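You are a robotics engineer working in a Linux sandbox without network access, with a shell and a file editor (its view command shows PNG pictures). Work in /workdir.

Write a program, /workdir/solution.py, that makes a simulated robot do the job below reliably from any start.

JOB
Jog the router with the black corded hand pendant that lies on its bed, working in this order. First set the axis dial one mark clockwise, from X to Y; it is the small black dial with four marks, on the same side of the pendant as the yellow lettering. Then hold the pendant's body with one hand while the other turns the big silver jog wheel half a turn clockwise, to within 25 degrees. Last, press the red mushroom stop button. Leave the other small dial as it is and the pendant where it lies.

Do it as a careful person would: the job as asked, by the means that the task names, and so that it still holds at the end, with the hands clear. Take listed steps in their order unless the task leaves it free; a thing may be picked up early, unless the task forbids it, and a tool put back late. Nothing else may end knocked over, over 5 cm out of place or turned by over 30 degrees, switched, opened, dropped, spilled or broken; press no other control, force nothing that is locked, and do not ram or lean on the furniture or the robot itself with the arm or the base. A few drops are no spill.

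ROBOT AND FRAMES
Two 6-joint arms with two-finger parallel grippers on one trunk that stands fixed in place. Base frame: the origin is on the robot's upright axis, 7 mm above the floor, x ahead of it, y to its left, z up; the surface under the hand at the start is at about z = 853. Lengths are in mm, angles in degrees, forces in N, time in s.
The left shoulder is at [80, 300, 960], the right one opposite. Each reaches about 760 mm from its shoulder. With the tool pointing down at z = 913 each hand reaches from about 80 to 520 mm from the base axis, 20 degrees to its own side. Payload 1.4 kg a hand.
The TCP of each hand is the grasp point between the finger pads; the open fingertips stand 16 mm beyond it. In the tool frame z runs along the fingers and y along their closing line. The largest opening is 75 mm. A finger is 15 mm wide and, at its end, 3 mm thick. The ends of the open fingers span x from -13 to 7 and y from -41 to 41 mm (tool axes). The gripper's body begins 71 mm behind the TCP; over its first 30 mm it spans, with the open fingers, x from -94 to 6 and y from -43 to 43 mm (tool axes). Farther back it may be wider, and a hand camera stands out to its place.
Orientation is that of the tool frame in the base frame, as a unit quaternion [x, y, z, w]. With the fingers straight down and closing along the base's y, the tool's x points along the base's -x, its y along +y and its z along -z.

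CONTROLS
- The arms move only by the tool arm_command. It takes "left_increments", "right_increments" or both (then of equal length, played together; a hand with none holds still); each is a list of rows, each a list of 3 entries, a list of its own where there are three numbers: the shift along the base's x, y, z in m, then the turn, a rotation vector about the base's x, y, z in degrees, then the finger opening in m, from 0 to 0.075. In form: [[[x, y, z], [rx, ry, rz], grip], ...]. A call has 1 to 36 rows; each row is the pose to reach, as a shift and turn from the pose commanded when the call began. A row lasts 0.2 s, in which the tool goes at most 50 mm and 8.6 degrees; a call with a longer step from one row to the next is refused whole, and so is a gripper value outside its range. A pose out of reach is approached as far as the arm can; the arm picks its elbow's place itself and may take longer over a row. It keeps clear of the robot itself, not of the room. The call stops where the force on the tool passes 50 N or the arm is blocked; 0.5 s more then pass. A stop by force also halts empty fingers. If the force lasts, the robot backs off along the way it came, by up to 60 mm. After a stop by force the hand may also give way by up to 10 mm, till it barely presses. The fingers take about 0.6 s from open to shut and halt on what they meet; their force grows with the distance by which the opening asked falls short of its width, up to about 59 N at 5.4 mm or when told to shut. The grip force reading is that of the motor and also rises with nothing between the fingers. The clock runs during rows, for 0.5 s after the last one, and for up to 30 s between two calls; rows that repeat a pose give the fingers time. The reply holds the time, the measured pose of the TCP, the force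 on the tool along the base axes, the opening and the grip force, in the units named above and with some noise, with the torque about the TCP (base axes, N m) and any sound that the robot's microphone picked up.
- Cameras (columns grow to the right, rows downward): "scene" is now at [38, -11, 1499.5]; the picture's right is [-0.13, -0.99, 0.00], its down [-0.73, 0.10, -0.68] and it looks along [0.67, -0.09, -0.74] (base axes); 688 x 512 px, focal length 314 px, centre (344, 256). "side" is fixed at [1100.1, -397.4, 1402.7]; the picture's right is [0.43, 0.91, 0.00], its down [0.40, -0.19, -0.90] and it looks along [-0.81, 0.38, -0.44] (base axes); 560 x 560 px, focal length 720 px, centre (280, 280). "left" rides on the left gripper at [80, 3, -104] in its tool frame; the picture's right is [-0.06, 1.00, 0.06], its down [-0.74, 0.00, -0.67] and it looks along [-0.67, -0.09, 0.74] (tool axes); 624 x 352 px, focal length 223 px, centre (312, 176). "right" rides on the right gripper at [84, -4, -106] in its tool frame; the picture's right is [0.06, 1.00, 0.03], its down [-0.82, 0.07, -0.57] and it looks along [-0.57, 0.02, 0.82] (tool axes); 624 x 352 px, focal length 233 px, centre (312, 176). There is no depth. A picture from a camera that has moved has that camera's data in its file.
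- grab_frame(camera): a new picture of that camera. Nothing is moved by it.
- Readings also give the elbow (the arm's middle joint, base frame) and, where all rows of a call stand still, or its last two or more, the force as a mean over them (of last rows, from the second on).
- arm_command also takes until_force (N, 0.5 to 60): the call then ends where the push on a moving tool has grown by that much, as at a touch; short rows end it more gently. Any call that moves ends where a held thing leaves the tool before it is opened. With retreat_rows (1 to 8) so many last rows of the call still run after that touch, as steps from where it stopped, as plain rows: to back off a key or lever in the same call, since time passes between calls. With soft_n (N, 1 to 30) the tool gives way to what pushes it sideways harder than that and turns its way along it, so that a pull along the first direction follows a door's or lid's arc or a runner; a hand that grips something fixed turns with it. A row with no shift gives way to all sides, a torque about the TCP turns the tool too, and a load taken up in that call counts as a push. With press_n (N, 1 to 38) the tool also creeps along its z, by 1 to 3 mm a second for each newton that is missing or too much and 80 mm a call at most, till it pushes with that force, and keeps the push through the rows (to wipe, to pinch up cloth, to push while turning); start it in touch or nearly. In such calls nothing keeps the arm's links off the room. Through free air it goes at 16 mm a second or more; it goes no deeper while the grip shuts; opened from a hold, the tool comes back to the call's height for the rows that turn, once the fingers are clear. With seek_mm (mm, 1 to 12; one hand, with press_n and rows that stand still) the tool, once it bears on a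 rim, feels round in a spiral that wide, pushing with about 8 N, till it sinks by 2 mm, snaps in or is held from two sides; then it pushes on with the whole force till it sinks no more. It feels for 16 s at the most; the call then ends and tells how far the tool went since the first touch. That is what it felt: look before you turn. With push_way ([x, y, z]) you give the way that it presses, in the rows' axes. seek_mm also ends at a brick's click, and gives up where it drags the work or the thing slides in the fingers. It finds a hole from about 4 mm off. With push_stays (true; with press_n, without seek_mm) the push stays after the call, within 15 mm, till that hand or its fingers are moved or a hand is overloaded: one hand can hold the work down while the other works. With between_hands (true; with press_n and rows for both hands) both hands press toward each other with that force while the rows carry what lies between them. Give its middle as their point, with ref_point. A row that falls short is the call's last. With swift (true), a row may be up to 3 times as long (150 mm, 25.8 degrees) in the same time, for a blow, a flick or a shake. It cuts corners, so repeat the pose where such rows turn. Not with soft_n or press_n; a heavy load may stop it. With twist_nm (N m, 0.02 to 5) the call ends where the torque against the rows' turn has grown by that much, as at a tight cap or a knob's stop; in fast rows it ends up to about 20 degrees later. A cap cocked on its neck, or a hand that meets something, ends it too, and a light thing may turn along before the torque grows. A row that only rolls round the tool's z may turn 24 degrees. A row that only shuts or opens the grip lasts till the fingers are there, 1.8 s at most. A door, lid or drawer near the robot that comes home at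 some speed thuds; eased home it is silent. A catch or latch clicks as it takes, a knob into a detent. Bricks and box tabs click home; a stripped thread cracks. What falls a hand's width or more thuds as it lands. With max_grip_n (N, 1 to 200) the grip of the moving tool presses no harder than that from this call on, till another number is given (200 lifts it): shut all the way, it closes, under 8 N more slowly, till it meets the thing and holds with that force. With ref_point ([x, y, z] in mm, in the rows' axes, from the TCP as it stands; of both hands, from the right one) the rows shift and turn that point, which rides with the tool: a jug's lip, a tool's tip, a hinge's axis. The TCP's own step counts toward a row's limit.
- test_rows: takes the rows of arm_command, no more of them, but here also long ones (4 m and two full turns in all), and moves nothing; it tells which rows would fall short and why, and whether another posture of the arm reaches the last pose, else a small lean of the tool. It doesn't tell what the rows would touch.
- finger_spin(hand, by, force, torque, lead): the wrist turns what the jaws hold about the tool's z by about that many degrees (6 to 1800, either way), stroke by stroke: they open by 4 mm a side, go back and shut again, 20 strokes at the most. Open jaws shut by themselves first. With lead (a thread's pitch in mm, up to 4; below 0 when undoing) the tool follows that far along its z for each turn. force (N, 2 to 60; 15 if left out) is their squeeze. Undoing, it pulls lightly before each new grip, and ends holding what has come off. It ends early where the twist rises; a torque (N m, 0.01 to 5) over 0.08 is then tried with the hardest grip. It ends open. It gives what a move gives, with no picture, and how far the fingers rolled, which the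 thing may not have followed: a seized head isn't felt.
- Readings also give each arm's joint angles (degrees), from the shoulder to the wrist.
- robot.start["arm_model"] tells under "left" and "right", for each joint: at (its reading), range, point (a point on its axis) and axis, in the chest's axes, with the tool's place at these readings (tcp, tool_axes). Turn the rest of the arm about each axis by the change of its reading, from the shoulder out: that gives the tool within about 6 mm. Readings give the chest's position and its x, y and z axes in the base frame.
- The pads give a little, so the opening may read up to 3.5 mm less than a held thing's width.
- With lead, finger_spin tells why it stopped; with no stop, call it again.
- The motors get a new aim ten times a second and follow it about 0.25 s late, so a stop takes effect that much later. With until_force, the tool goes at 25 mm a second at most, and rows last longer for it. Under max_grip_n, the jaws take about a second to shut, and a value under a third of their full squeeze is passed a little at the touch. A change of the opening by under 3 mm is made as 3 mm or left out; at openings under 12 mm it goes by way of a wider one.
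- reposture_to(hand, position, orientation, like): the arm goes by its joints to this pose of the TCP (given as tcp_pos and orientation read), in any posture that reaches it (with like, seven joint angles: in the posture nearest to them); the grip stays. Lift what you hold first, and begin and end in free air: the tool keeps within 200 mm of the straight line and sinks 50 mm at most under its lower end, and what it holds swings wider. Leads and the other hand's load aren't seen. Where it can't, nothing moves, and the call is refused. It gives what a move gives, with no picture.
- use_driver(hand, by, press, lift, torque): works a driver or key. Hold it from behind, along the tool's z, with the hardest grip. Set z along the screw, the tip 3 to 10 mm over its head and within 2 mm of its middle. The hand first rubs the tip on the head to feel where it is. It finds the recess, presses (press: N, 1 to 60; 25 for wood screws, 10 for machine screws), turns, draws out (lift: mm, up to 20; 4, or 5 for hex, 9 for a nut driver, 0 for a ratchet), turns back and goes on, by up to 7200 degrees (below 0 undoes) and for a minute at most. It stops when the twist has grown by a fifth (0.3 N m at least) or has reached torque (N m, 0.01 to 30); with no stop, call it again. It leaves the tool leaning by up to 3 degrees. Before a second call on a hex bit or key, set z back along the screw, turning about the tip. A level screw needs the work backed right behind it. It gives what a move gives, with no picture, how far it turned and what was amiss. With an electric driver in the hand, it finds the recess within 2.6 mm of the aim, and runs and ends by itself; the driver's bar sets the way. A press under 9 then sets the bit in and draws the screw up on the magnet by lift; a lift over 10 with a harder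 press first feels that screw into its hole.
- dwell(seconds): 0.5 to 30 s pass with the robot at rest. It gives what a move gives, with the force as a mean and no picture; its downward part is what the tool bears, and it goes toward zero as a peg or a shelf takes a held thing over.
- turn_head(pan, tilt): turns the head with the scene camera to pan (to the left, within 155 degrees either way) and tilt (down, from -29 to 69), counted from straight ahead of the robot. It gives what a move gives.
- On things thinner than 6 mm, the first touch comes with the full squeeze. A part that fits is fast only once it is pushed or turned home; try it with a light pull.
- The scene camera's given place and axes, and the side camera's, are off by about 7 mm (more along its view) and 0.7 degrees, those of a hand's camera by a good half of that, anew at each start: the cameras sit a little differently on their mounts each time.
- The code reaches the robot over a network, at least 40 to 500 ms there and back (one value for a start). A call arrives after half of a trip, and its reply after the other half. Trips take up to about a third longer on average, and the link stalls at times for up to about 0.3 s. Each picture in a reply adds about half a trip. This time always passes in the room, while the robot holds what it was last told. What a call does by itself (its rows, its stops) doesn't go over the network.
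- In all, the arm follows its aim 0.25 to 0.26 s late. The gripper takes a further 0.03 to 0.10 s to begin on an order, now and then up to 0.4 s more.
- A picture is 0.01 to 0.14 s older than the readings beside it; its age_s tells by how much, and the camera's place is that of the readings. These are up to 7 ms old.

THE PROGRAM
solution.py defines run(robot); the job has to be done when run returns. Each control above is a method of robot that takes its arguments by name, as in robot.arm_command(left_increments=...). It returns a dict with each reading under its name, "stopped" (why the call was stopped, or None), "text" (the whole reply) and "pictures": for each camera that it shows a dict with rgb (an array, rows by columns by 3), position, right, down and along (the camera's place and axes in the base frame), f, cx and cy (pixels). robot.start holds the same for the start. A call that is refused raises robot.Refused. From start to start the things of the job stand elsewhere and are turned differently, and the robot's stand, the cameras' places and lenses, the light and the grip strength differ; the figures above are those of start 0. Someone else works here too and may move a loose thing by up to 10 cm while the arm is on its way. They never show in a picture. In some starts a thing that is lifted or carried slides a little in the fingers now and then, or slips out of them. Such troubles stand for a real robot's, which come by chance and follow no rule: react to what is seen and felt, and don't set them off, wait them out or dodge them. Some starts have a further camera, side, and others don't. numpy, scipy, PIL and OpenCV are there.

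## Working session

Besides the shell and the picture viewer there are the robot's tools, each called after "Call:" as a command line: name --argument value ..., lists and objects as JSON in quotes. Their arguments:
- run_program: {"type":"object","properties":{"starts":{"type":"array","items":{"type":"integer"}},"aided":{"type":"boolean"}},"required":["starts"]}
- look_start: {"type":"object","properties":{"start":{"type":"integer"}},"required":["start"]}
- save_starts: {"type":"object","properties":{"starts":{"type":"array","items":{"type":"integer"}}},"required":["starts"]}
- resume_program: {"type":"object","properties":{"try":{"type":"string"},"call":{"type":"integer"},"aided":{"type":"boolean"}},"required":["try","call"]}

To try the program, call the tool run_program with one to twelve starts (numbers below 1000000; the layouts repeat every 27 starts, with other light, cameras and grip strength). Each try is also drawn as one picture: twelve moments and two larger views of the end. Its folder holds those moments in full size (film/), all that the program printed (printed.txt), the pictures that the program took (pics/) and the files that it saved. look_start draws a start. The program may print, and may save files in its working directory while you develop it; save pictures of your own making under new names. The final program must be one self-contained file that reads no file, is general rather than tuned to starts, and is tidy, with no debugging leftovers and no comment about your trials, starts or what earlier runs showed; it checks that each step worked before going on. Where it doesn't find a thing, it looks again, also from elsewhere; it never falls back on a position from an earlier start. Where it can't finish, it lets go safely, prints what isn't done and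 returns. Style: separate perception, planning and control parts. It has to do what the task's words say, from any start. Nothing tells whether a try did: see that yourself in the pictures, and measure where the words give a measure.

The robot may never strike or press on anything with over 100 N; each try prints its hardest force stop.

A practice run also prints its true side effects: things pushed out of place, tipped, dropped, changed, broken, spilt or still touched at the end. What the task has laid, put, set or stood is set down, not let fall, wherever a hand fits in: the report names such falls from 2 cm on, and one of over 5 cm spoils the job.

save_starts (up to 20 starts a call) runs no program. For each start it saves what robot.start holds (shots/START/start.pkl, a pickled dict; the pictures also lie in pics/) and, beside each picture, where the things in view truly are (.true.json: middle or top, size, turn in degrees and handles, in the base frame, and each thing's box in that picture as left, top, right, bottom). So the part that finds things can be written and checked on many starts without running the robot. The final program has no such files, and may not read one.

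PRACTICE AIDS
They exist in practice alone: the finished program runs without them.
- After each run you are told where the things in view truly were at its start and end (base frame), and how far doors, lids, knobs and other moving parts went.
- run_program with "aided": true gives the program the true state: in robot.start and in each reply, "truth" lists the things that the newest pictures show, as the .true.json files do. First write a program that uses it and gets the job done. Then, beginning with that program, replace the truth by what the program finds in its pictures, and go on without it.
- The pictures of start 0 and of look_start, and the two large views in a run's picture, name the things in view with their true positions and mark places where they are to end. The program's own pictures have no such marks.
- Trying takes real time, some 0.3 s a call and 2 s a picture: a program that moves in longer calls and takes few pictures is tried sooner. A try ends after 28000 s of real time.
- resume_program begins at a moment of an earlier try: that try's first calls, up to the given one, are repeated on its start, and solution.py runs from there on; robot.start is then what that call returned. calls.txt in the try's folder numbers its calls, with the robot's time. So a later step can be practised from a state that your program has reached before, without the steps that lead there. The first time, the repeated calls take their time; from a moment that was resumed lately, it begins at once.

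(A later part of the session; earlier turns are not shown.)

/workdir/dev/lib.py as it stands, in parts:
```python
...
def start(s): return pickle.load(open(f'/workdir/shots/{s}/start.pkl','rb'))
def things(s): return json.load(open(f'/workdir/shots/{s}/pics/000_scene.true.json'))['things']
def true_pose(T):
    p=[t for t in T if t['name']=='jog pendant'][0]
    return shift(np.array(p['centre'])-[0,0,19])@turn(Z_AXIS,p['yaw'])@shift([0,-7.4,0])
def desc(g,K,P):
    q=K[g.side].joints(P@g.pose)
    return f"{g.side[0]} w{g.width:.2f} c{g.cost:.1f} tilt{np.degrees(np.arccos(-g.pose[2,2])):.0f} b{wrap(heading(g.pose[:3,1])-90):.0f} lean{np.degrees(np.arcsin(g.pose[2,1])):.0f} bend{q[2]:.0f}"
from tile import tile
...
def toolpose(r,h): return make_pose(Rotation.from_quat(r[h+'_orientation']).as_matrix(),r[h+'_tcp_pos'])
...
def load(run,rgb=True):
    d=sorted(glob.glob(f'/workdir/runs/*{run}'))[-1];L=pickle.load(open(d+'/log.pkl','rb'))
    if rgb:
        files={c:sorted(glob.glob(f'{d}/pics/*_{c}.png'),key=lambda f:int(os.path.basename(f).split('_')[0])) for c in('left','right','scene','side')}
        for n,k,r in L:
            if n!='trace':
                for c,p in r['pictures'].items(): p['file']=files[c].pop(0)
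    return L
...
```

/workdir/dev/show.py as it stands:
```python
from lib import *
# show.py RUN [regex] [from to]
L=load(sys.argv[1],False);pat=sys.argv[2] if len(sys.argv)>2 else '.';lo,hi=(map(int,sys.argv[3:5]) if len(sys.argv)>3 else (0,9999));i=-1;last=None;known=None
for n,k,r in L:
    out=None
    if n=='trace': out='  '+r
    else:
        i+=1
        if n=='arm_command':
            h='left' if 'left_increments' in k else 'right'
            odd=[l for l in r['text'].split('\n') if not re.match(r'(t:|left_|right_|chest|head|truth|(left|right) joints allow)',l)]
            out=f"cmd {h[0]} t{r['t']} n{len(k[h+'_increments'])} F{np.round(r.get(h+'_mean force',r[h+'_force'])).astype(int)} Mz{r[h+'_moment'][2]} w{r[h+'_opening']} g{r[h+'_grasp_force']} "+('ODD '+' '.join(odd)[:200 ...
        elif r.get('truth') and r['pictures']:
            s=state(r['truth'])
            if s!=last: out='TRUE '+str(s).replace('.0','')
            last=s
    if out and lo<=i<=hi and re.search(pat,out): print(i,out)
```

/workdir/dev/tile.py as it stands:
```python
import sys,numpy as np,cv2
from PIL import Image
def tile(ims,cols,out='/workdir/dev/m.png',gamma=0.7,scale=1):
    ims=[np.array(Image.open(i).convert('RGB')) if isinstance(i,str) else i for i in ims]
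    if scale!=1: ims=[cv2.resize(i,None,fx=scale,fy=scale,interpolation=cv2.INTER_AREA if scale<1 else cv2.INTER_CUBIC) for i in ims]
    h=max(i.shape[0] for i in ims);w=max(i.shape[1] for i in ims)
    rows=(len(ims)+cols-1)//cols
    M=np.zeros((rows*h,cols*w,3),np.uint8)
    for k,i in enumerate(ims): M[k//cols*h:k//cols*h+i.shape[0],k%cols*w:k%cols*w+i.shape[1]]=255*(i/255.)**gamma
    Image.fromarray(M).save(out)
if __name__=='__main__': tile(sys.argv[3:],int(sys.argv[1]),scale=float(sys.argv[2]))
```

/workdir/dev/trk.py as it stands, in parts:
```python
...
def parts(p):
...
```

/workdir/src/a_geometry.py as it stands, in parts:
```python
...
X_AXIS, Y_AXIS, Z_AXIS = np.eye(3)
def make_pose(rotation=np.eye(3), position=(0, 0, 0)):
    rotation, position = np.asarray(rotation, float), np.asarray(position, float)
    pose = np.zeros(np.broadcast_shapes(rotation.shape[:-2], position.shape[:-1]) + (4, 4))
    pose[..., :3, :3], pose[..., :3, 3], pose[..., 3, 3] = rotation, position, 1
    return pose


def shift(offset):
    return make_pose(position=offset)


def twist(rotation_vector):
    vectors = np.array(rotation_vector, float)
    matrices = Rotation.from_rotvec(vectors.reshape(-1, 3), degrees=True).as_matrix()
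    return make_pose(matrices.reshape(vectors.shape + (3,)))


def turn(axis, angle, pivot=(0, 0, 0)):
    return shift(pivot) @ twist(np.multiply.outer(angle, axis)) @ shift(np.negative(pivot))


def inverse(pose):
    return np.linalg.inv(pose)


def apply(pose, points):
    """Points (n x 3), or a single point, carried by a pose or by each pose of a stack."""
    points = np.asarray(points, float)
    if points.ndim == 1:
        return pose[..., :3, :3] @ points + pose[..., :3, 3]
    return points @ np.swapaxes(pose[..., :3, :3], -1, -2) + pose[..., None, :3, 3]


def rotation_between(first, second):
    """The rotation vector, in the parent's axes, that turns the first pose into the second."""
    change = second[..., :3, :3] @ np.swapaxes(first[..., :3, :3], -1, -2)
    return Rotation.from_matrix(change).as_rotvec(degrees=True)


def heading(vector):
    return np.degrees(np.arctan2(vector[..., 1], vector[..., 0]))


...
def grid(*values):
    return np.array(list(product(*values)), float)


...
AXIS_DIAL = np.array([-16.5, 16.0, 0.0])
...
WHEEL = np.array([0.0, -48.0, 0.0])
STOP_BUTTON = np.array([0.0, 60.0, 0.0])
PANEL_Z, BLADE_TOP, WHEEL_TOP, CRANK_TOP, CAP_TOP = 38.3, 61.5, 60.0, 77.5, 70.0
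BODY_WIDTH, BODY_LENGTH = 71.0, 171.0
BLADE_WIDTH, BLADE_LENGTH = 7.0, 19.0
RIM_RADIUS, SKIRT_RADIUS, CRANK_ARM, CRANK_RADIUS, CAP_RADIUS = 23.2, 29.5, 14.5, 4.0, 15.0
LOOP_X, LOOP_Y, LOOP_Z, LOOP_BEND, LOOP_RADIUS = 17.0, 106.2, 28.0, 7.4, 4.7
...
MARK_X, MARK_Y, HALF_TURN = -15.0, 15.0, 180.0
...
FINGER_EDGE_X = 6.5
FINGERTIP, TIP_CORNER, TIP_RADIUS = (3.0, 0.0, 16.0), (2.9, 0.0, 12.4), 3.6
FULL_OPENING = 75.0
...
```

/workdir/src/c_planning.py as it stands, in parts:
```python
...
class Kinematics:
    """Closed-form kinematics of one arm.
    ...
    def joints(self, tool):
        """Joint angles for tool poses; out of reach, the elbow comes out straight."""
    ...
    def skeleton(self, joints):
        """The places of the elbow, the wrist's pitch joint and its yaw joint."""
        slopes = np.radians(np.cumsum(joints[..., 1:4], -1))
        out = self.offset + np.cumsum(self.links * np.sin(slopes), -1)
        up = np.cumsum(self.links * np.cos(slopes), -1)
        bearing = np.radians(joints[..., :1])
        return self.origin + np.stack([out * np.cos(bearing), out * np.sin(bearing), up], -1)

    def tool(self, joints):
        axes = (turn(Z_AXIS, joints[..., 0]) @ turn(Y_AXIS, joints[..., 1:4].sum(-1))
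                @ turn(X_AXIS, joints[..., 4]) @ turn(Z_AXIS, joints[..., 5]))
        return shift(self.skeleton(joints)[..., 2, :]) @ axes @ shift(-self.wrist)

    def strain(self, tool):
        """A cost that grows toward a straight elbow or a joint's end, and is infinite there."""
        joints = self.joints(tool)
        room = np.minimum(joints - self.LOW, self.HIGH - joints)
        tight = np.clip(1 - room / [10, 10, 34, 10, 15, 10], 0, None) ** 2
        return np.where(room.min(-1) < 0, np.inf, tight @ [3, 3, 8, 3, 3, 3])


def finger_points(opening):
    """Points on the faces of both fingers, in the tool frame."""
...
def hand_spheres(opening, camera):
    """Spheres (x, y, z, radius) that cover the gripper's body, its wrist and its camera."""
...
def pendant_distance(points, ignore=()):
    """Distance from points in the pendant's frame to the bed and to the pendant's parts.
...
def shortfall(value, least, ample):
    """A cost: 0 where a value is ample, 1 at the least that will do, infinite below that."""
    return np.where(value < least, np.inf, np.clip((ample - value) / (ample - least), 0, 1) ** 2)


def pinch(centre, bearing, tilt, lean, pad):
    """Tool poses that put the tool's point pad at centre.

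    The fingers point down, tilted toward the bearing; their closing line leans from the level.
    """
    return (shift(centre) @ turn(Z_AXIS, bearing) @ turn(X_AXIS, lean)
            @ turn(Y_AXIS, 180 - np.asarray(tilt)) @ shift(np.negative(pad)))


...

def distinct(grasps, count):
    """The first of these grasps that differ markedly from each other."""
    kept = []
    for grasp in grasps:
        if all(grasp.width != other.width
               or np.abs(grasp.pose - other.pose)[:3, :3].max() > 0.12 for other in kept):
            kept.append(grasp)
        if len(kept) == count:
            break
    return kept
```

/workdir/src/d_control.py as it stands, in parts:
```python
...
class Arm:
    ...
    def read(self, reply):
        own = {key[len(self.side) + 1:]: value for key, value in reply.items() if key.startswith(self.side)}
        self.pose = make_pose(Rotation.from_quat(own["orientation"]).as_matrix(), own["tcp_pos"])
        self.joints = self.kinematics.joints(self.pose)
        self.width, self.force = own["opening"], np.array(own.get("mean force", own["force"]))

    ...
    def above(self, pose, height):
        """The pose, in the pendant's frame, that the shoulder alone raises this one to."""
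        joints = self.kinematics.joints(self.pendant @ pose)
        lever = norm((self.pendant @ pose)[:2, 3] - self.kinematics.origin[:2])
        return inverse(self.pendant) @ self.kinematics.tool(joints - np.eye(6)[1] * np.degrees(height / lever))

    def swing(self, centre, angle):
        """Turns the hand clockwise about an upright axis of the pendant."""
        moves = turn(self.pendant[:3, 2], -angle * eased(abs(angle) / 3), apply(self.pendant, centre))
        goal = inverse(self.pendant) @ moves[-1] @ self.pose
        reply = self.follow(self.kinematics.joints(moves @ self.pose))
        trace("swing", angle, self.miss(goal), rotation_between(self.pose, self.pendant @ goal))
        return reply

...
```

View /workdir/dev/m.png

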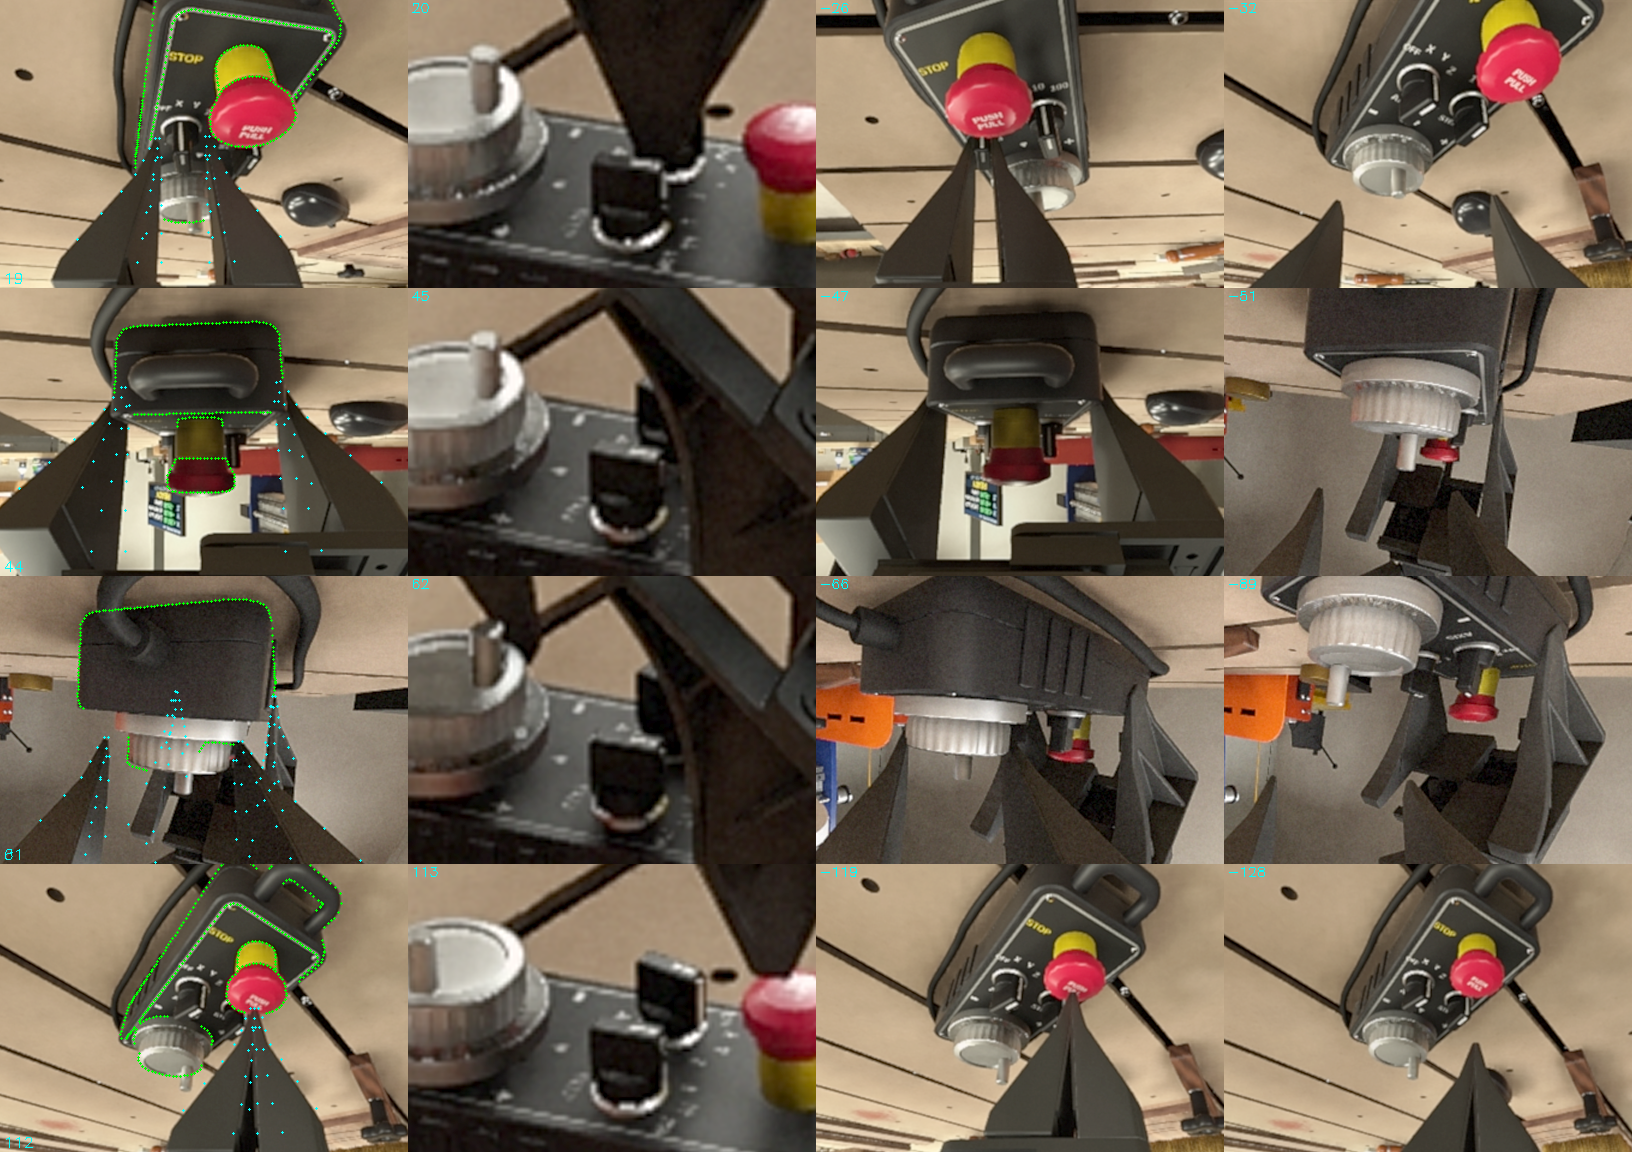

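```bash
cd /workdir/dev && python3 show.py 006_start2 'cmd.* g([1-9]|0[0-9])' 20 75; cat > an4.py <<'E'
from lib import *
np.set_printoptions(precision=2)
L=load(sys.argv[1],False);st=L[0][2];K={h:Kinematics(st,h) for h in('left','right')};aim={h:make_pose(np.diag([-1,1,-1.]),[397.5,300 if h=='left' else -300,885.5]) for h in K};aim={h:toolpose(st,h) for h in K};prev={h:K[h].joints(aim[h]) for h in K};i=-1
lo,hi=map(int,sys.argv[2:4])
for n,k,r in L:
    if n=='trace': continue
    i+=1
    if n!='arm_command': continue
    h='left' if 'left_increments' in k else 'right';row=k[h+'_increments'][-1];a=aim[h]
    aim[h]=make_pose(twist(row[1])[:3,:3]@a[:3,:3],a[:3,3]+np.array(row[0])*1000)
    q=K[h].joints(toolpose(r,h));qc=K[h].joints(aim[h])
    if lo<=i<=hi: print(i,h[0],'dcmd',(qc-K[h].joints(a))[:5],'dq',(q-prev[h])[:5],'lag',(qc-q)[:5])
    prev[h]=q
E
python3 an4.py 006_start2 48 72;python3 an4.py 006_start2 100 130
```

```text
21 cmd l t38.8 n5 F[-4  2  0] Mz0.02 w16.9 g13.2 
23 cmd l t41.4 n7 F[-5  1  0] Mz0.13 w16.6 g11.0 
25 cmd l t44.0 n7 F[-6  3  0] Mz0.09 w8.6 g16.1 ODD heard: click
46 cmd l t79.5 n5 F[-4  0  0] Mz-0.02 w72.0 g26.9 
63 cmd r t104.6 n5 F[6 2 0] Mz0.05 w45.7 g8.7 
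65 cmd r t108.6 n12 F[4 1 2] Mz-0.02 w45.7 g8.7 
73 cmd r t120.6 n5 F[-1  0  1] Mz-0.02 w45.4 g14.0 
75 cmd r t124.5 n12 F[4 2 0] Mz0.08 w45.4 g13.9 
48 r dcmd [ 22.57  33.39 -22.34 -40.21 -53.42] dq [ 21.98  32.12 -21.44 -39.62 -53.18] lag [ 0.24  0.63 -0.55 -0.13 -0.43]
50 r dcmd [ 0.43  1.7   3.61 -2.11  1.91] dq [ 0.25  1.7   2.29 -1.62  0.55] lag [ 0.42  0.63  0.77 -0.62  0.92]
52 r dcmd [-0.34  2.11 -0.02 -0.   -0.01] dq [ 0.06  1.86  0.91 -0.82  0.7 ] lag [ 0.02  0.88 -0.15  0.2   0.21]
53 r dcmd [ 0.38 -1.59 -0.02  0.05  0.  ] dq [ 0.12 -0.14  0.12  0.23 -0.01] lag [ 0.28 -0.57 -0.3   0.02  0.23]
54 r dcmd [-0.35 -0.21 -0.   -0.41  0.  ] dq [-0.06 -0.09 -0.19 -0.08  0.05] lag [-0.01 -0.69 -0.11 -0.31  0.18]
56 r dcmd [ 0.24  3.16  0.11 -0.14 -0.01] dq [ 0.03  1.68 -0.09 -0.32 -0.11] lag [ 0.2   0.79  0.09 -0.13  0.28]
57 r dcmd [-0.26  0.31  0.01  0.72 -0.  ] dq [-0.15  0.61  0.1   0.78 -0.09] lag [ 0.09  0.49 -0.01 -0.19  0.37]
58 r dcmd [ 0.39 -1.56 -0.08 -0.96  0.01] dq [ 0.22 -0.18  0.08 -1.24  0.2 ] lag [ 0.27 -0.89 -0.17  0.09  0.18]
59 r dcmd [-0.37 -0.22  0.    0.98 -0.  ] dq [-0.12 -0.03 -0.1   1.2   0.05] lag [ 0.02 -1.08 -0.07 -0.13  0.13]
60 r dcmd [ 0.36 -0.13 -0.03 -0.87  0.  ] dq [ 0.14 -0.25  0.02 -1.08 -0.01] lag [ 0.24 -0.96 -0.12  0.09  0.14]
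63 r dcmd [0. 0. 0. 0. 0.] dq [ 0.03 -0.03 -0.53  0.7  -0.23] lag [ 0.21 -0.93  0.41 -0.61  0.37]
65 r dcmd [  5.72 -13.33  27.15 -32.73  27.73] dq [  5.61 -13.79  26.86 -32.44  26.92] lag [ 0.32 -0.48  0.7  -0.89  1.19]
68 r dcmd [0. 0. 0. 0. 0.] dq [-0.   -0.01  0.47 -0.61  0.55] lag [ 0.33 -0.46  0.23 -0.28  0.64]
69 r dcmd [ -5.98  14.54 -27.99  32.77 -28.1 ] dq [ -5.47  13.55 -27.38  32.3  -27.14] lag [-0.19  0.53 -0.37  0.18 -0.32]
71 r dcmd [-0.01  0.1  -0.    0.9   0.  ] dq [-0.   -0.07  0.01  0.61  0.04] lag [-0.2   0.7  -0.38  0.47 -0.35]
72 r dcmd [ 0.02  0.15 -0.    0.3   0.  ] dq [-0.03  0.1  -0.12  0.54 -0.09] lag [-0.14  0.74 -0.26  0.23 -0.27]
100 l dcmd [ 0.48 -1.65 -0.   -0.27 -0.  ] dq [ 0.22  0.03 -0.22 -0.01 -0.13] lag [ 0.09 -0.89  0.28 -0.37 -0.2 ]
101 l dcmd [-0.38 -0.25 -0.01 -0.05  0.  ] dq [-0.22 -0.11  0.18 -0.18 -0.11] lag [-0.07 -1.03  0.1  -0.24 -0.08]
102 l dcmd [ 0.41 -0.24 -0.01 -0.03 -0.  ] dq [ 0.31 -0.44  0.15 -0.42  0.04] lag [ 0.03 -0.83 -0.06  0.15 -0.12]
103 l dcmd [-0.48  1.39  0.03  0.65  0.  ] dq [-0.26  0.16  0.08  0.48 -0.02] lag [-0.2   0.4  -0.12  0.32 -0.1 ]
104 l dcmd [ 0.36 -1.2  -0.03 -0.7  -0.  ] dq [ 0.1  -0.07  0.04 -0.09 -0.  ] lag [ 0.06 -0.73 -0.18 -0.3  -0.1 ]
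106 l dcmd [ 0.06  1.42  0.04 -0.3   0.  ] dq [ 0.12 -0.02  0.23 -0.46 -0.01] lag [ 0.01  0.71 -0.38 -0.14 -0.09]
107 l dcmd [-0.36  2.13  0.03 -0.05  0.01] dq [-0.22  1.87  0.04 -0.25  0.04] lag [-0.13  0.97 -0.38  0.06 -0.12]
108 l dcmd [ 0.47  0.27  0.    0.56 -0.  ] dq [ 0.25  0.8  -0.54  0.95 -0.04] lag [ 0.09  0.43  0.16 -0.33 -0.08]
109 l dcmd [-0.4  -1.49 -0.02 -0.71 -0.  ] dq [-0.21 -0.12 -0.36 -0.24  0.03] lag [-0.1  -0.94  0.5  -0.79 -0.11]
110 l dcmd [ 0.43  1.32  0.01  0.7  -0.  ] dq [ 0.17 -0.05  0.18  0.48 -0.09] lag [ 0.16  0.44  0.33 -0.58 -0.03]
111 l dcmd [-0.36  0.11  0.01 -0.77  0.  ] dq [-0.25  0.19 -0.22 -0.78 -0.12] lag [ 0.05  0.36  0.55 -0.57  0.1 ]
114 l dcmd [-0.    0.76  0.01 -0.1  -0.  ] dq [ 0.07  0.35  0.11 -0.13  0.1 ] lag [-0.02  0.78  0.45 -0.54 -0.  ]
116 l dcmd [-0.    0.77 -0.01 -0.1  -0.  ] dq [-0.03 -0.    0.08 -0.07 -0.01] lag [ 0.01  1.55  0.37 -0.57  0.01]
118 l dcmd [-0.    0.79 -0.04 -0.09 -0.  ] dq [ 0.07  0.63 -0.08 -0.07  0.  ] lag [-0.06  1.71  0.41 -0.59  0.  ]
120 l dcmd [-0.    0.8  -0.05 -0.1  -0.  ] dq [-0.    0.39 -0.53  0.5   0.08] lag [-0.05  2.12  0.89 -1.19 -0.08]
122 l dcmd [-0.    0.81 -0.08 -0.09 -0.  ] dq [-0.05  0.29 -0.39  0.35 -0.08] lag [-0.01  2.65  1.21 -1.63 -0.  ]
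124 l dcmd [-0.    0.83 -0.11 -0.08 -0.  ] dq [-0.04  0.22 -0.29  0.17  0.01] lag [ 0.03  3.26  1.38 -1.88 -0.01]
126 l dcmd [ 0.01 -4.97  0.82  0.4   0.01] dq [ 0.05 -1.05  1.22 -0.99 -0.05] lag [-0.01 -0.66  0.98 -0.49  0.05]
127 l dcmd [ 0.01 -6.13  0.1  -0.05  0.02] dq [ 0.08 -5.87  0.96  0.12  0.02] lag [-0.09 -0.91  0.11 -0.67  0.05]
129 l dcmd [ 22.96 -17.79  12.93  16.8   -0.6 ] dq [ 22.66 -18.04  12.64  16.13  -0.44] lag [ 0.21 -0.66  0.4   0.   -0.11]
```

```bash
cd /workdir/dev && cat > an5.py <<'E'
from lib import *
np.set_printoptions(precision=2)
for run in sys.argv[1:]:
  L=load(run,False);st=L[0][2];K={h:Kinematics(st,h) for h in('left','right')};aim={h:toolpose(st,h) for h in K};D={h:[] for h in K}
  for n,k,r in L:
    if n!='arm_command': continue
    h='left' if 'left_increments' in k else 'right';row=k[h+'_increments'][-1];a=aim[h]
    aim[h]=make_pose(twist(row[1])[:3,:3]@a[:3,:3],a[:3,3]+np.array(row[0])*1000)
    T=toolpose(r,h);q=K[h].joints(T);qc=K[h].joints(aim[h])
    Tj=K[h].tool(q+np.eye(6)*.01);J=np.c_[(Tj[:,:3,3]-T[:3,3])/1000/np.radians(.01),rotation_between(T,Tj)/.01]
    D[h].append(np.r_[qc-q,-J@np.r_[r[h+'_force'],r[h+'_moment']]])
  for h in K:
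    a=np.array(D[h]);print(h,'Nm/deg',np.array([np.polyfit(a[:,i],a[:,6+i],1)[0] for i in range(6)]),'corr',np.array([np.corrcoef(a[:,i],a[:,6+i])[0,1] for i in range(6)]))
    print(a[np.argsort(-a[:,1])[:4]][:,[1,2,3,7,8,9]])
E
python3 an5.py 006_start2
```

```text
left Nm/deg [ 1.17  0.58  1.1   0.77 -0.05  0.25] corr [ 0.52  0.61  0.39  0.4  -0.13  0.59]
[[ 3.26  1.38 -1.88  3.62  1.21 -0.93]
 [ 2.65  1.21 -1.63  2.   -0.29 -1.52]
 [ 2.12  0.89 -1.19  1.57 -0.68 -1.68]
 [ 1.71  0.41 -0.59  2.49  2.29  0.87]]
right Nm/deg [ 1.84  0.3   1.85 -0.07 -0.33  0.32] corr [ 0.48  0.31  0.68 -0.03 -0.52  0.53]
[[ 0.88 -0.15  0.2   0.97  0.91  0.44]
 [ 0.79  0.09 -0.13  0.81  0.39  0.02]
 [ 0.74 -0.26  0.23  0.26 -0.51 -0.54]
 [ 0.7  -0.38  0.47  0.47  0.35  0.14]]
```

```bash
cd /workdir && python3 - <<'E'
s=open('src/c_planning.py').read()
a=s.index('def pinch(');b=s.index('def distinct(')
s=s[:a]+'''def hand_poses(place, bearing, tilt, lean=0, point=PAD):
    """Tool poses that put a point of the tool at a place.

    The fingers point down, tilted toward the bearing; their closing line leans from the level.
    """
    return (shift(place) @ turn(Z_AXIS, bearing) @ turn(X_AXIS, lean)
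            @ turn(Y_AXIS, 180 - np.asarray(tilt)) @ shift(np.negative(point)))


def tip_height(poses):
    return apply(poses, TIP_CORNER)[..., 2] - TIP_RADIUS


def pinch_poses(place, height, bearing, tilt, lean=0):
    """Tool poses with the pads over a place and the fingertips at a height."""
    poses = hand_poses(place, bearing, tilt, lean)
    return shift(np.multiply.outer(height - tip_height(poses), Z_AXIS)) @ poses


# A pose of one hand in the pendant's frame, the opening to come with and the width that the
# fingers meet. With no width, the fingertips bear on top instead.
Grasp = namedtuple("Grasp", "cost side pose opening width")
TILTS = np.arange(0, 73, 4.0)


def by_cost(grasps):
    return sorted(grasps, key=lambda grasp: grasp.cost)


class Planner:
    """Chooses hands and grasps that are within reach and clear of the other controls."""

    def __init__(self, arms):
        self.arms = arms

    def rate(self, arm, poses, opening, target=(), gap=None):
        """The cost of hand poses; the fingers need to keep only gap from the target's parts."""
        cost = arm.kinematics.strain(arm.pendant @ poses) + 1.5 * (1 + poses[:, 2, 2])
        spheres = hand_spheres(opening, arm.camera)
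        good = np.isfinite(cost)
        room = pendant_distance(apply(poses[good], spheres[:, :3])) - spheres[:, 3]
        cost[good] += 4 * shortfall(room.min(-1), 3, 20)
        good = np.isfinite(cost)
        fingers = apply(poses[good], finger_points(opening)).astype(np.float32)
        cost[good] += 4 * shortfall(pendant_distance(fingers, target).min(-1), 3, 9)
        if gap is not None:
            cost[good] += 2 * shortfall(pendant_distance(fingers).min(-1), gap, gap + 2)
        return cost

    def possible(self, poses, extra, opening, width, target, gap=None, sweep=(np.eye(4),)):
        """The grasps at these poses that either hand can keep through a sweep of moves."""
        grasps = []
        for side, arm in self.arms.items():
            cost = np.zeros(len(poses))
            for move in sweep:
                good = np.isfinite(cost)
                cost[good] = np.maximum(cost[good], self.rate(arm, move @ poses[good], opening, target, gap))
            cost += extra
            grasps += [Grasp(cost[i], side, poses[i], opening, width) for i in np.flatnonzero(np.isfinite(cost))]
        return grasps

    def viewpoint(self, arm, focus, distance, headroom):
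        """A pose from which a hand's camera looks down at a point as steeply as it can."""
        bearing = heading(focus - apply(inverse(arm.pendant), arm.kinematics.origin))
        tilt, slope, scale = grid(TILTS, range(20, 61, 4), (1, 1.15, 1.3, 1.5, 1.8)).T
        rays = apply(turn(Z_AXIS, bearing) @ turn(Y_AXIS, slope), X_AXIS)
        poses = hand_poses(focus - rays * (scale * distance)[:, None], bearing, tilt, 0, arm.camera)
        seen = apply(arm.mount @ inverse(poses), focus)
        cost = (arm.kinematics.strain(arm.pendant @ poses) + 6 * np.log(scale) - slope / 10
                + 2 * shortfall(-np.abs(seen[:, 1] / seen[:, 2]), -0.5, -0.2)
                + shortfall(tip_height(poses) - CRANK_TOP, headroom, headroom + 5))
        return poses[cost.argmin()]

    def dial_grasps(self, setting):
        """Pinches of the axis dial's blade, by its faces or by its ends, that can turn it to Y."""
        sweep = turn(Z_AXIS, np.linspace(0, 1.15 * (setting - MARK_Y), 3), AXIS_DIAL)
        grasps = []
        for bearings, width, most_skew, handicap in (((90, -90), BLADE_WIDTH, 12, 0), ((0, 180), BLADE_LENGTH, 42, 1)):
            bearing, skew, tilt, lean = grid(bearings, range(-most_skew, most_skew + 1, 6), TILTS, range(-18, 19, 6)).T
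            poses = pinch_poses(AXIS_DIAL, 51.5, bearing + skew - setting, tilt, lean)
            extra = handicap + (lean / 9) ** 2 + 3 * (skew / most_skew) ** 2
            grasps += self.possible(poses, extra, width + 15, width, ["axis dial"], None, sweep)
        return by_cost(grasps)

    def hold_grasps(self):
        """Holds on the housing: across its width, by its moulded end loop, or from above."""
        y, z, bearing, tilt = grid((52, 60, 68), (19, 22), (90, -90), TILTS).T
        poses = pinch_poses(np.outer(y, Y_AXIS), z, bearing, tilt)
        grasps = self.possible(poses, (z - 19) / 6, FULL_OPENING, BODY_WIDTH, ["body"], 0)

        bearing, skew, tilt, lean = grid((90, -90), range(-25, 26, 5), TILTS, (-6, 0, 6)).T
        poses = pinch_poses((0, 98, 0), 20, bearing + skew, tilt, lean)
        extra = 4 + (skew / 15) ** 2 + (lean / 8) ** 2
        grasps += self.possible(poses, extra, 62, 2 * (LOOP_X + LOOP_RADIUS), ["loop", "body"], 2.5)

        for x, y, way in ((0, LOOP_Y, 0), (5, LOOP_Y, 0), (-5, LOOP_Y, 0), (LOOP_X, 94, 90), (-LOOP_X, 94, 90)):
            bearing, skew, tilt, lean = grid((way, way + 180), range(-20, 21, 10), TILTS, range(-20, 21, 10)).T
            poses = hand_poses((x, y, LOOP_Z), bearing + skew, tilt, lean, (1.5, 0, 11))
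            extra = 5 + (skew / 15) ** 2 + (lean / 20) ** 2
            grasps += self.possible(poses, extra, 22, 2 * LOOP_RADIUS, ["loop", "body"], 1.5)

        bearing, tilt = grid(range(0, 360, 10), TILTS).T
        for x, y in product((-27, 27), (-76, -14, -5, 40, 50, 75)):
            poses = hand_poses((x, y, PANEL_Z + TIP_RADIUS), bearing, tilt, 0, TIP_CORNER)
            grasps += self.possible(poses, 11, 0, 0, ["body"])
        return by_cost(grasps)

    def stop_pushes(self):
        """Poses with the shut fingertips on the middle of the stop button's cap."""
        bearing, tilt = grid(range(0, 360, 10), TILTS).T
        poses = hand_poses(STOP_BUTTON + [0, 0, CAP_TOP + TIP_RADIUS], bearing, tilt, 0, TIP_CORNER)
        return by_cost(self.possible(poses, 0, 0, 0, ["stop"], None, shift(grid([0], [0], (-5, 25)))))

    def outline(self, arm, poses, opening):
        """Centres, for each pose, and radii of spheres around a hand and its forearm."""
        fingers = grid([0], [-opening / 2 - 4, opening / 2 + 4], [5, -15, -35], [12])
        webs = grid([-28], [-opening / 2 - 4, opening / 2 + 4], [-32], [18])
        spheres = np.vstack([hand_spheres(opening, arm.camera), fingers, webs])
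        blend = np.array([[0.6, 0.4, 0], [0.3, 0.7, 0], [0, 1, 0], [0, 0, 1]])
        links = blend @ arm.kinematics.skeleton(arm.kinematics.joints(arm.pendant @ poses))
        return (np.concatenate([apply(poses, spheres[:, :3]), apply(inverse(arm.pendant), links)], -2),
                np.r_[spheres[:, 3], 40, 40, 48, 70])

    def wheel_plans(self):
        """Each a hold, a grip of the other hand on the wheel's rim, and the stroke it can swing."""
        step, opening = 5, 2 * RIM_RADIUS + 16
        bearings = np.arange(360, 0, -step)
        tilt, lean, bearing = grid(TILTS, (-6, 0, 6), bearings).T
        poses = pinch_poses(WHEEL, 50, bearing, tilt, lean)
        holds, plans = self.hold_grasps(), []
        for side, arm in self.arms.items():
            alone = self.rate(arm, poses, opening, ["rim", "skirt"]) + (lean / 5) ** 2
            good = np.isfinite(alone)
            if not good.any():
                continue
            centres, radii = self.outline(arm, poses[good], opening)
            for hold in distinct([hold for hold in holds if hold.side != side], 60):
                held, held_radii = self.outline(self.arms[hold.side], hold.pose, hold.width)
                room = (cdist(centres.reshape(-1, 3), held) - held_radii).min(-1)
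                cost = alone.copy()
                cost[good] += 4 * shortfall((room.reshape(len(centres), -1) - radii).min(-1), 10, 35)
                cost = worst = cost.reshape(-1, len(bearings))
                for steps in range(1, 13):
                    worst = np.maximum(worst, np.roll(cost, -steps, 1))
                    if steps in (3, 4, 6, 9, 12) and np.isfinite(worst.min()):
                        total = hold.cost + worst.min() + 0.4 * HALF_TURN / (steps * step)
                        grip = Grasp(total, side, poses[worst.argmin()], opening, 2 * RIM_RADIUS)
                        plans.append((hold, grip, steps * step))
        return sorted(plans, key=lambda plan: plan[1].cost)


def distinct(grasps, count):
    """The first of these grasps that differ markedly from each other."""
    kept = []
    for grasp in grasps:
        if all((np.abs(grasp.pose - other.pose) > [0.15, 0.15, 0.15, 9]).any() for other in kept):
            kept.append(grasp)
        if len(kept) == count:
            break
    return kept
'''
open('src/c_planning.py','w').write(s)
s=open('src/a_geometry.py').read()
s=s.replace("FINGERTIP, TIP_CORNER, TIP_RADIUS = (3.0, 0.0, 16.0), (2.9, 0.0, 12.4), 3.6","PAD, TIP_CORNER, TIP_RADIUS = (0.0, 0.0, 9.0), (2.9, 0.0, 12.4), 3.6")
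open('src/a_geometry.py','w').write(s)
E
sed -i 's/FINGERTIP/TIP_CORNER/g' src/d_control.py
cd dev; cat > tplan.py <<'E'
from lib import *
from types import SimpleNamespace as NS
st=start(0);K={h:Kinematics(st,h) for h in('left','right')}
for s in (map(int,sys.argv[1:]) if sys.argv[1:] else range(27)):
    P=true_pose(things(s));t=time.time()
    pl=Planner({h:NS(side=h,kinematics=K[h],camera=np.array([84,0,-106.]),pendant=P) for h in K})
    d=pl.dial_grasps(-15);w=pl.wheel_plans();e=pl.stop_pushes()
    print(s,'D',desc(d[0],K,P) if d else None,'| H',' '.join(map(str,(desc(w[0][0],K,P),apply(w[0][0].pose,TIP_CORNER)[:2] if w[0][0].width==0 else '','|',desc(w[0][1],K,P),w[0][2]))) if w else None,'S',round(e[0].cost,1) if e else None,round(time.time()-t,1))
E
sed -i 's/w{g.width:.2f}/w{g.width:.0f}/; s/ tilt{np/ t{np/; s/ lean{np/ l{np/; s/ bend{q/ e{q/' lib.py; python3 tplan.py
```

```text
0 D l w7 c0.8 t44 b105 l0 e59 | H r w9 c6.7 t49 b170 l10 e47  | l w46 c8.1 t28 b140 l0 e50 60 S 0.6 2.7
1 D l w19 c3.4 t64 b3 l-6 e41 | H l w71 c1.3 t52 b-90 l0 e42  | r w46 c11.8 t68 b10 l0 e31 20 S 0.6 0.4
2 D l w7 c0.2 t28 b-75 l0 e62 | H l w71 c0.4 t44 b-90 l0 e90  | r w46 c2.3 t44 b45 l0 e43 60 S 0.1 2.4
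3 D r w19 c9.8 t44 b159 l-6 e32 | H r w0 c12.3 t56 b160 l0 e51 [27. 50.] | l w46 c14.6 t60 b105 l0 e47 60 S 0.8 0.8
4 D r w19 c1.6 t52 b21 l0 e66 | H l w71 c0.6 t48 b-90 l0 e46  | r w46 c2.3 t48 b50 l0 e49 60 S 0.4 1.5
5 D l w19 c1.5 t48 b15 l0 e57 | H l w9 c6.6 t49 b10 l-10 e51  | r w46 c8.3 t44 b85 l0 e51 60 S 0.6 1.6
6 D l w7 c0.2 t32 b105 l0 e61 | H r w9 c6.6 t49 b170 l10 e53  | l w46 c7.9 t16 b150 l0 e54 60 S 0.4 3.5
7 D r w19 c5.8 t48 b-153 l-6 e44 | H r w9 c6.3 t41 b-180 l10 e42  | l w46 c8.1 t52 b165 l0 e49 60 S 0.6 1.3
8 D l w7 c0.5 t36 b-75 l0 e50 | H r w43 c4.8 t52 b-90 l0 e70  | l w46 c8.3 t44 b-120 l0 e57 30 S 0.2 1.5
9 D r w19 c1.3 t36 b15 l0 e48 | H l w71 c0.4 t44 b-90 l0 e71  | r w46 c3.0 t48 b25 l0 e45 45 S 0.4 1.4
10 D r w7 c0.1 t20 b105 l0 e58 | H r w0 c11.6 t28 b140 l0 e48 [27. 75.] | l w46 c13.5 t56 b85 l0 e51 60 S 0.2 3.8
11 D r w19 c2.0 t60 b27 l0 e66 | H l w9 c7.0 t51 b0 l-20 e48  | r w46 c8.8 t56 b50 l0 e54 60 S 0.8 0.7
12 D r w19 c1.5 t44 b9 l0 e50 | H l w71 c0.5 t48 b-90 l0 e53  | r w46 c4.4 t60 b10 l0 e39 30 S 0.3 1.1
13 D r w7 c0.8 t29 b-75 l-6 e46 | H r w71 c0.5 t48 b-90 l0 e89  | l w46 c2.2 t48 b-160 l0 e52 60 S 0.1 2.1
14 D l w7 c0.9 t40 b-75 l6 e50 | H l w71 c0.5 t48 b-90 l0 e88  | r w46 c5.0 t60 b10 l0 e36 30 S 0.3 1.2
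15 D r w7 c2.2 t40 b-81 l0 e40 | H r w71 c0.8 t52 b-90 l0 e90  | l w46 c3.1 t56 b-160 l0 e71 45 S 0.3 1.4
16 D r w19 c1.5 t40 b21 l0 e65 | H l w71 c1.0 t52 b-90 l0 e45  | r w46 c2.4 t32 b60 l0 e50 60 S 0.4 2.2
17 D l w7 c2.0 t48 b105 l-6 e38 | H r w0 c12.3 t56 b150 l0 e49 [27. 50.] | l w46 c14.3 t60 b70 l0 e87 60 S 0.8 1.8
18 D r w7 c0.4 t40 b105 l0 e61 | H r w0 c12.4 t56 b140 l0 e57 [27. 50.] | l w46 c15.0 t60 b55 l0 e61 45 S 0.5 1.8
19 D r w7 c2.3 t45 b-75 l12 e60 | H l w9 c7.1 t51 b170 l20 e65  | r w46 c11.3 t60 b-25 l0 e39 30 S 0.4 0.9
20 D r w19 c1.5 t44 b9 l0 e50 | H l w71 c0.5 t48 b-90 l0 e87  | r w46 c4.2 t60 b10 l0 e46 30 S 0.3 1.5
21 D l w7 c0.2 t28 b-75 l0 e55 | H l w71 c0.8 t52 b-90 l0 e113  | r w46 c4.9 t56 b5 l0 e38 30 S 0.1 2.1
22 D r w19 c2.6 t64 b27 l0 e48 | H l w9 c7.1 t51 b0 l-20 e46  | r w46 c10.9 t64 b25 l0 e45 30 S 0.9 0.3
23 D l w19 c1.5 t44 b9 l0 e50 | H l w9 c5.6 t37 b0 l-10 e49  | r w46 c7.4 t56 b65 l0 e54 60 S 0.5 1.3
24 D r w19 c4.2 t64 b-3 l0 e35 | H l w43 c4.8 t52 b-90 l0 e71  | r w46 c22.6 t68 b-25 l6 e18 15 S 0.7 0.3
25 D r w7 c0.4 t44 b105 l0 e54 | H l w0 c12.1 t52 b10 l0 e48 [-27.  75.] | r w46 c13.7 t40 b140 l0 e50 60 S 0.7 2.2
26 D l w19 c6.2 t48 b-177 l0 e44 | H r w71 c0.8 t48 b-90 l0 e43  | l w46 c2.9 t60 b-165 l0 e73 60 S 0.5 1.1
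```

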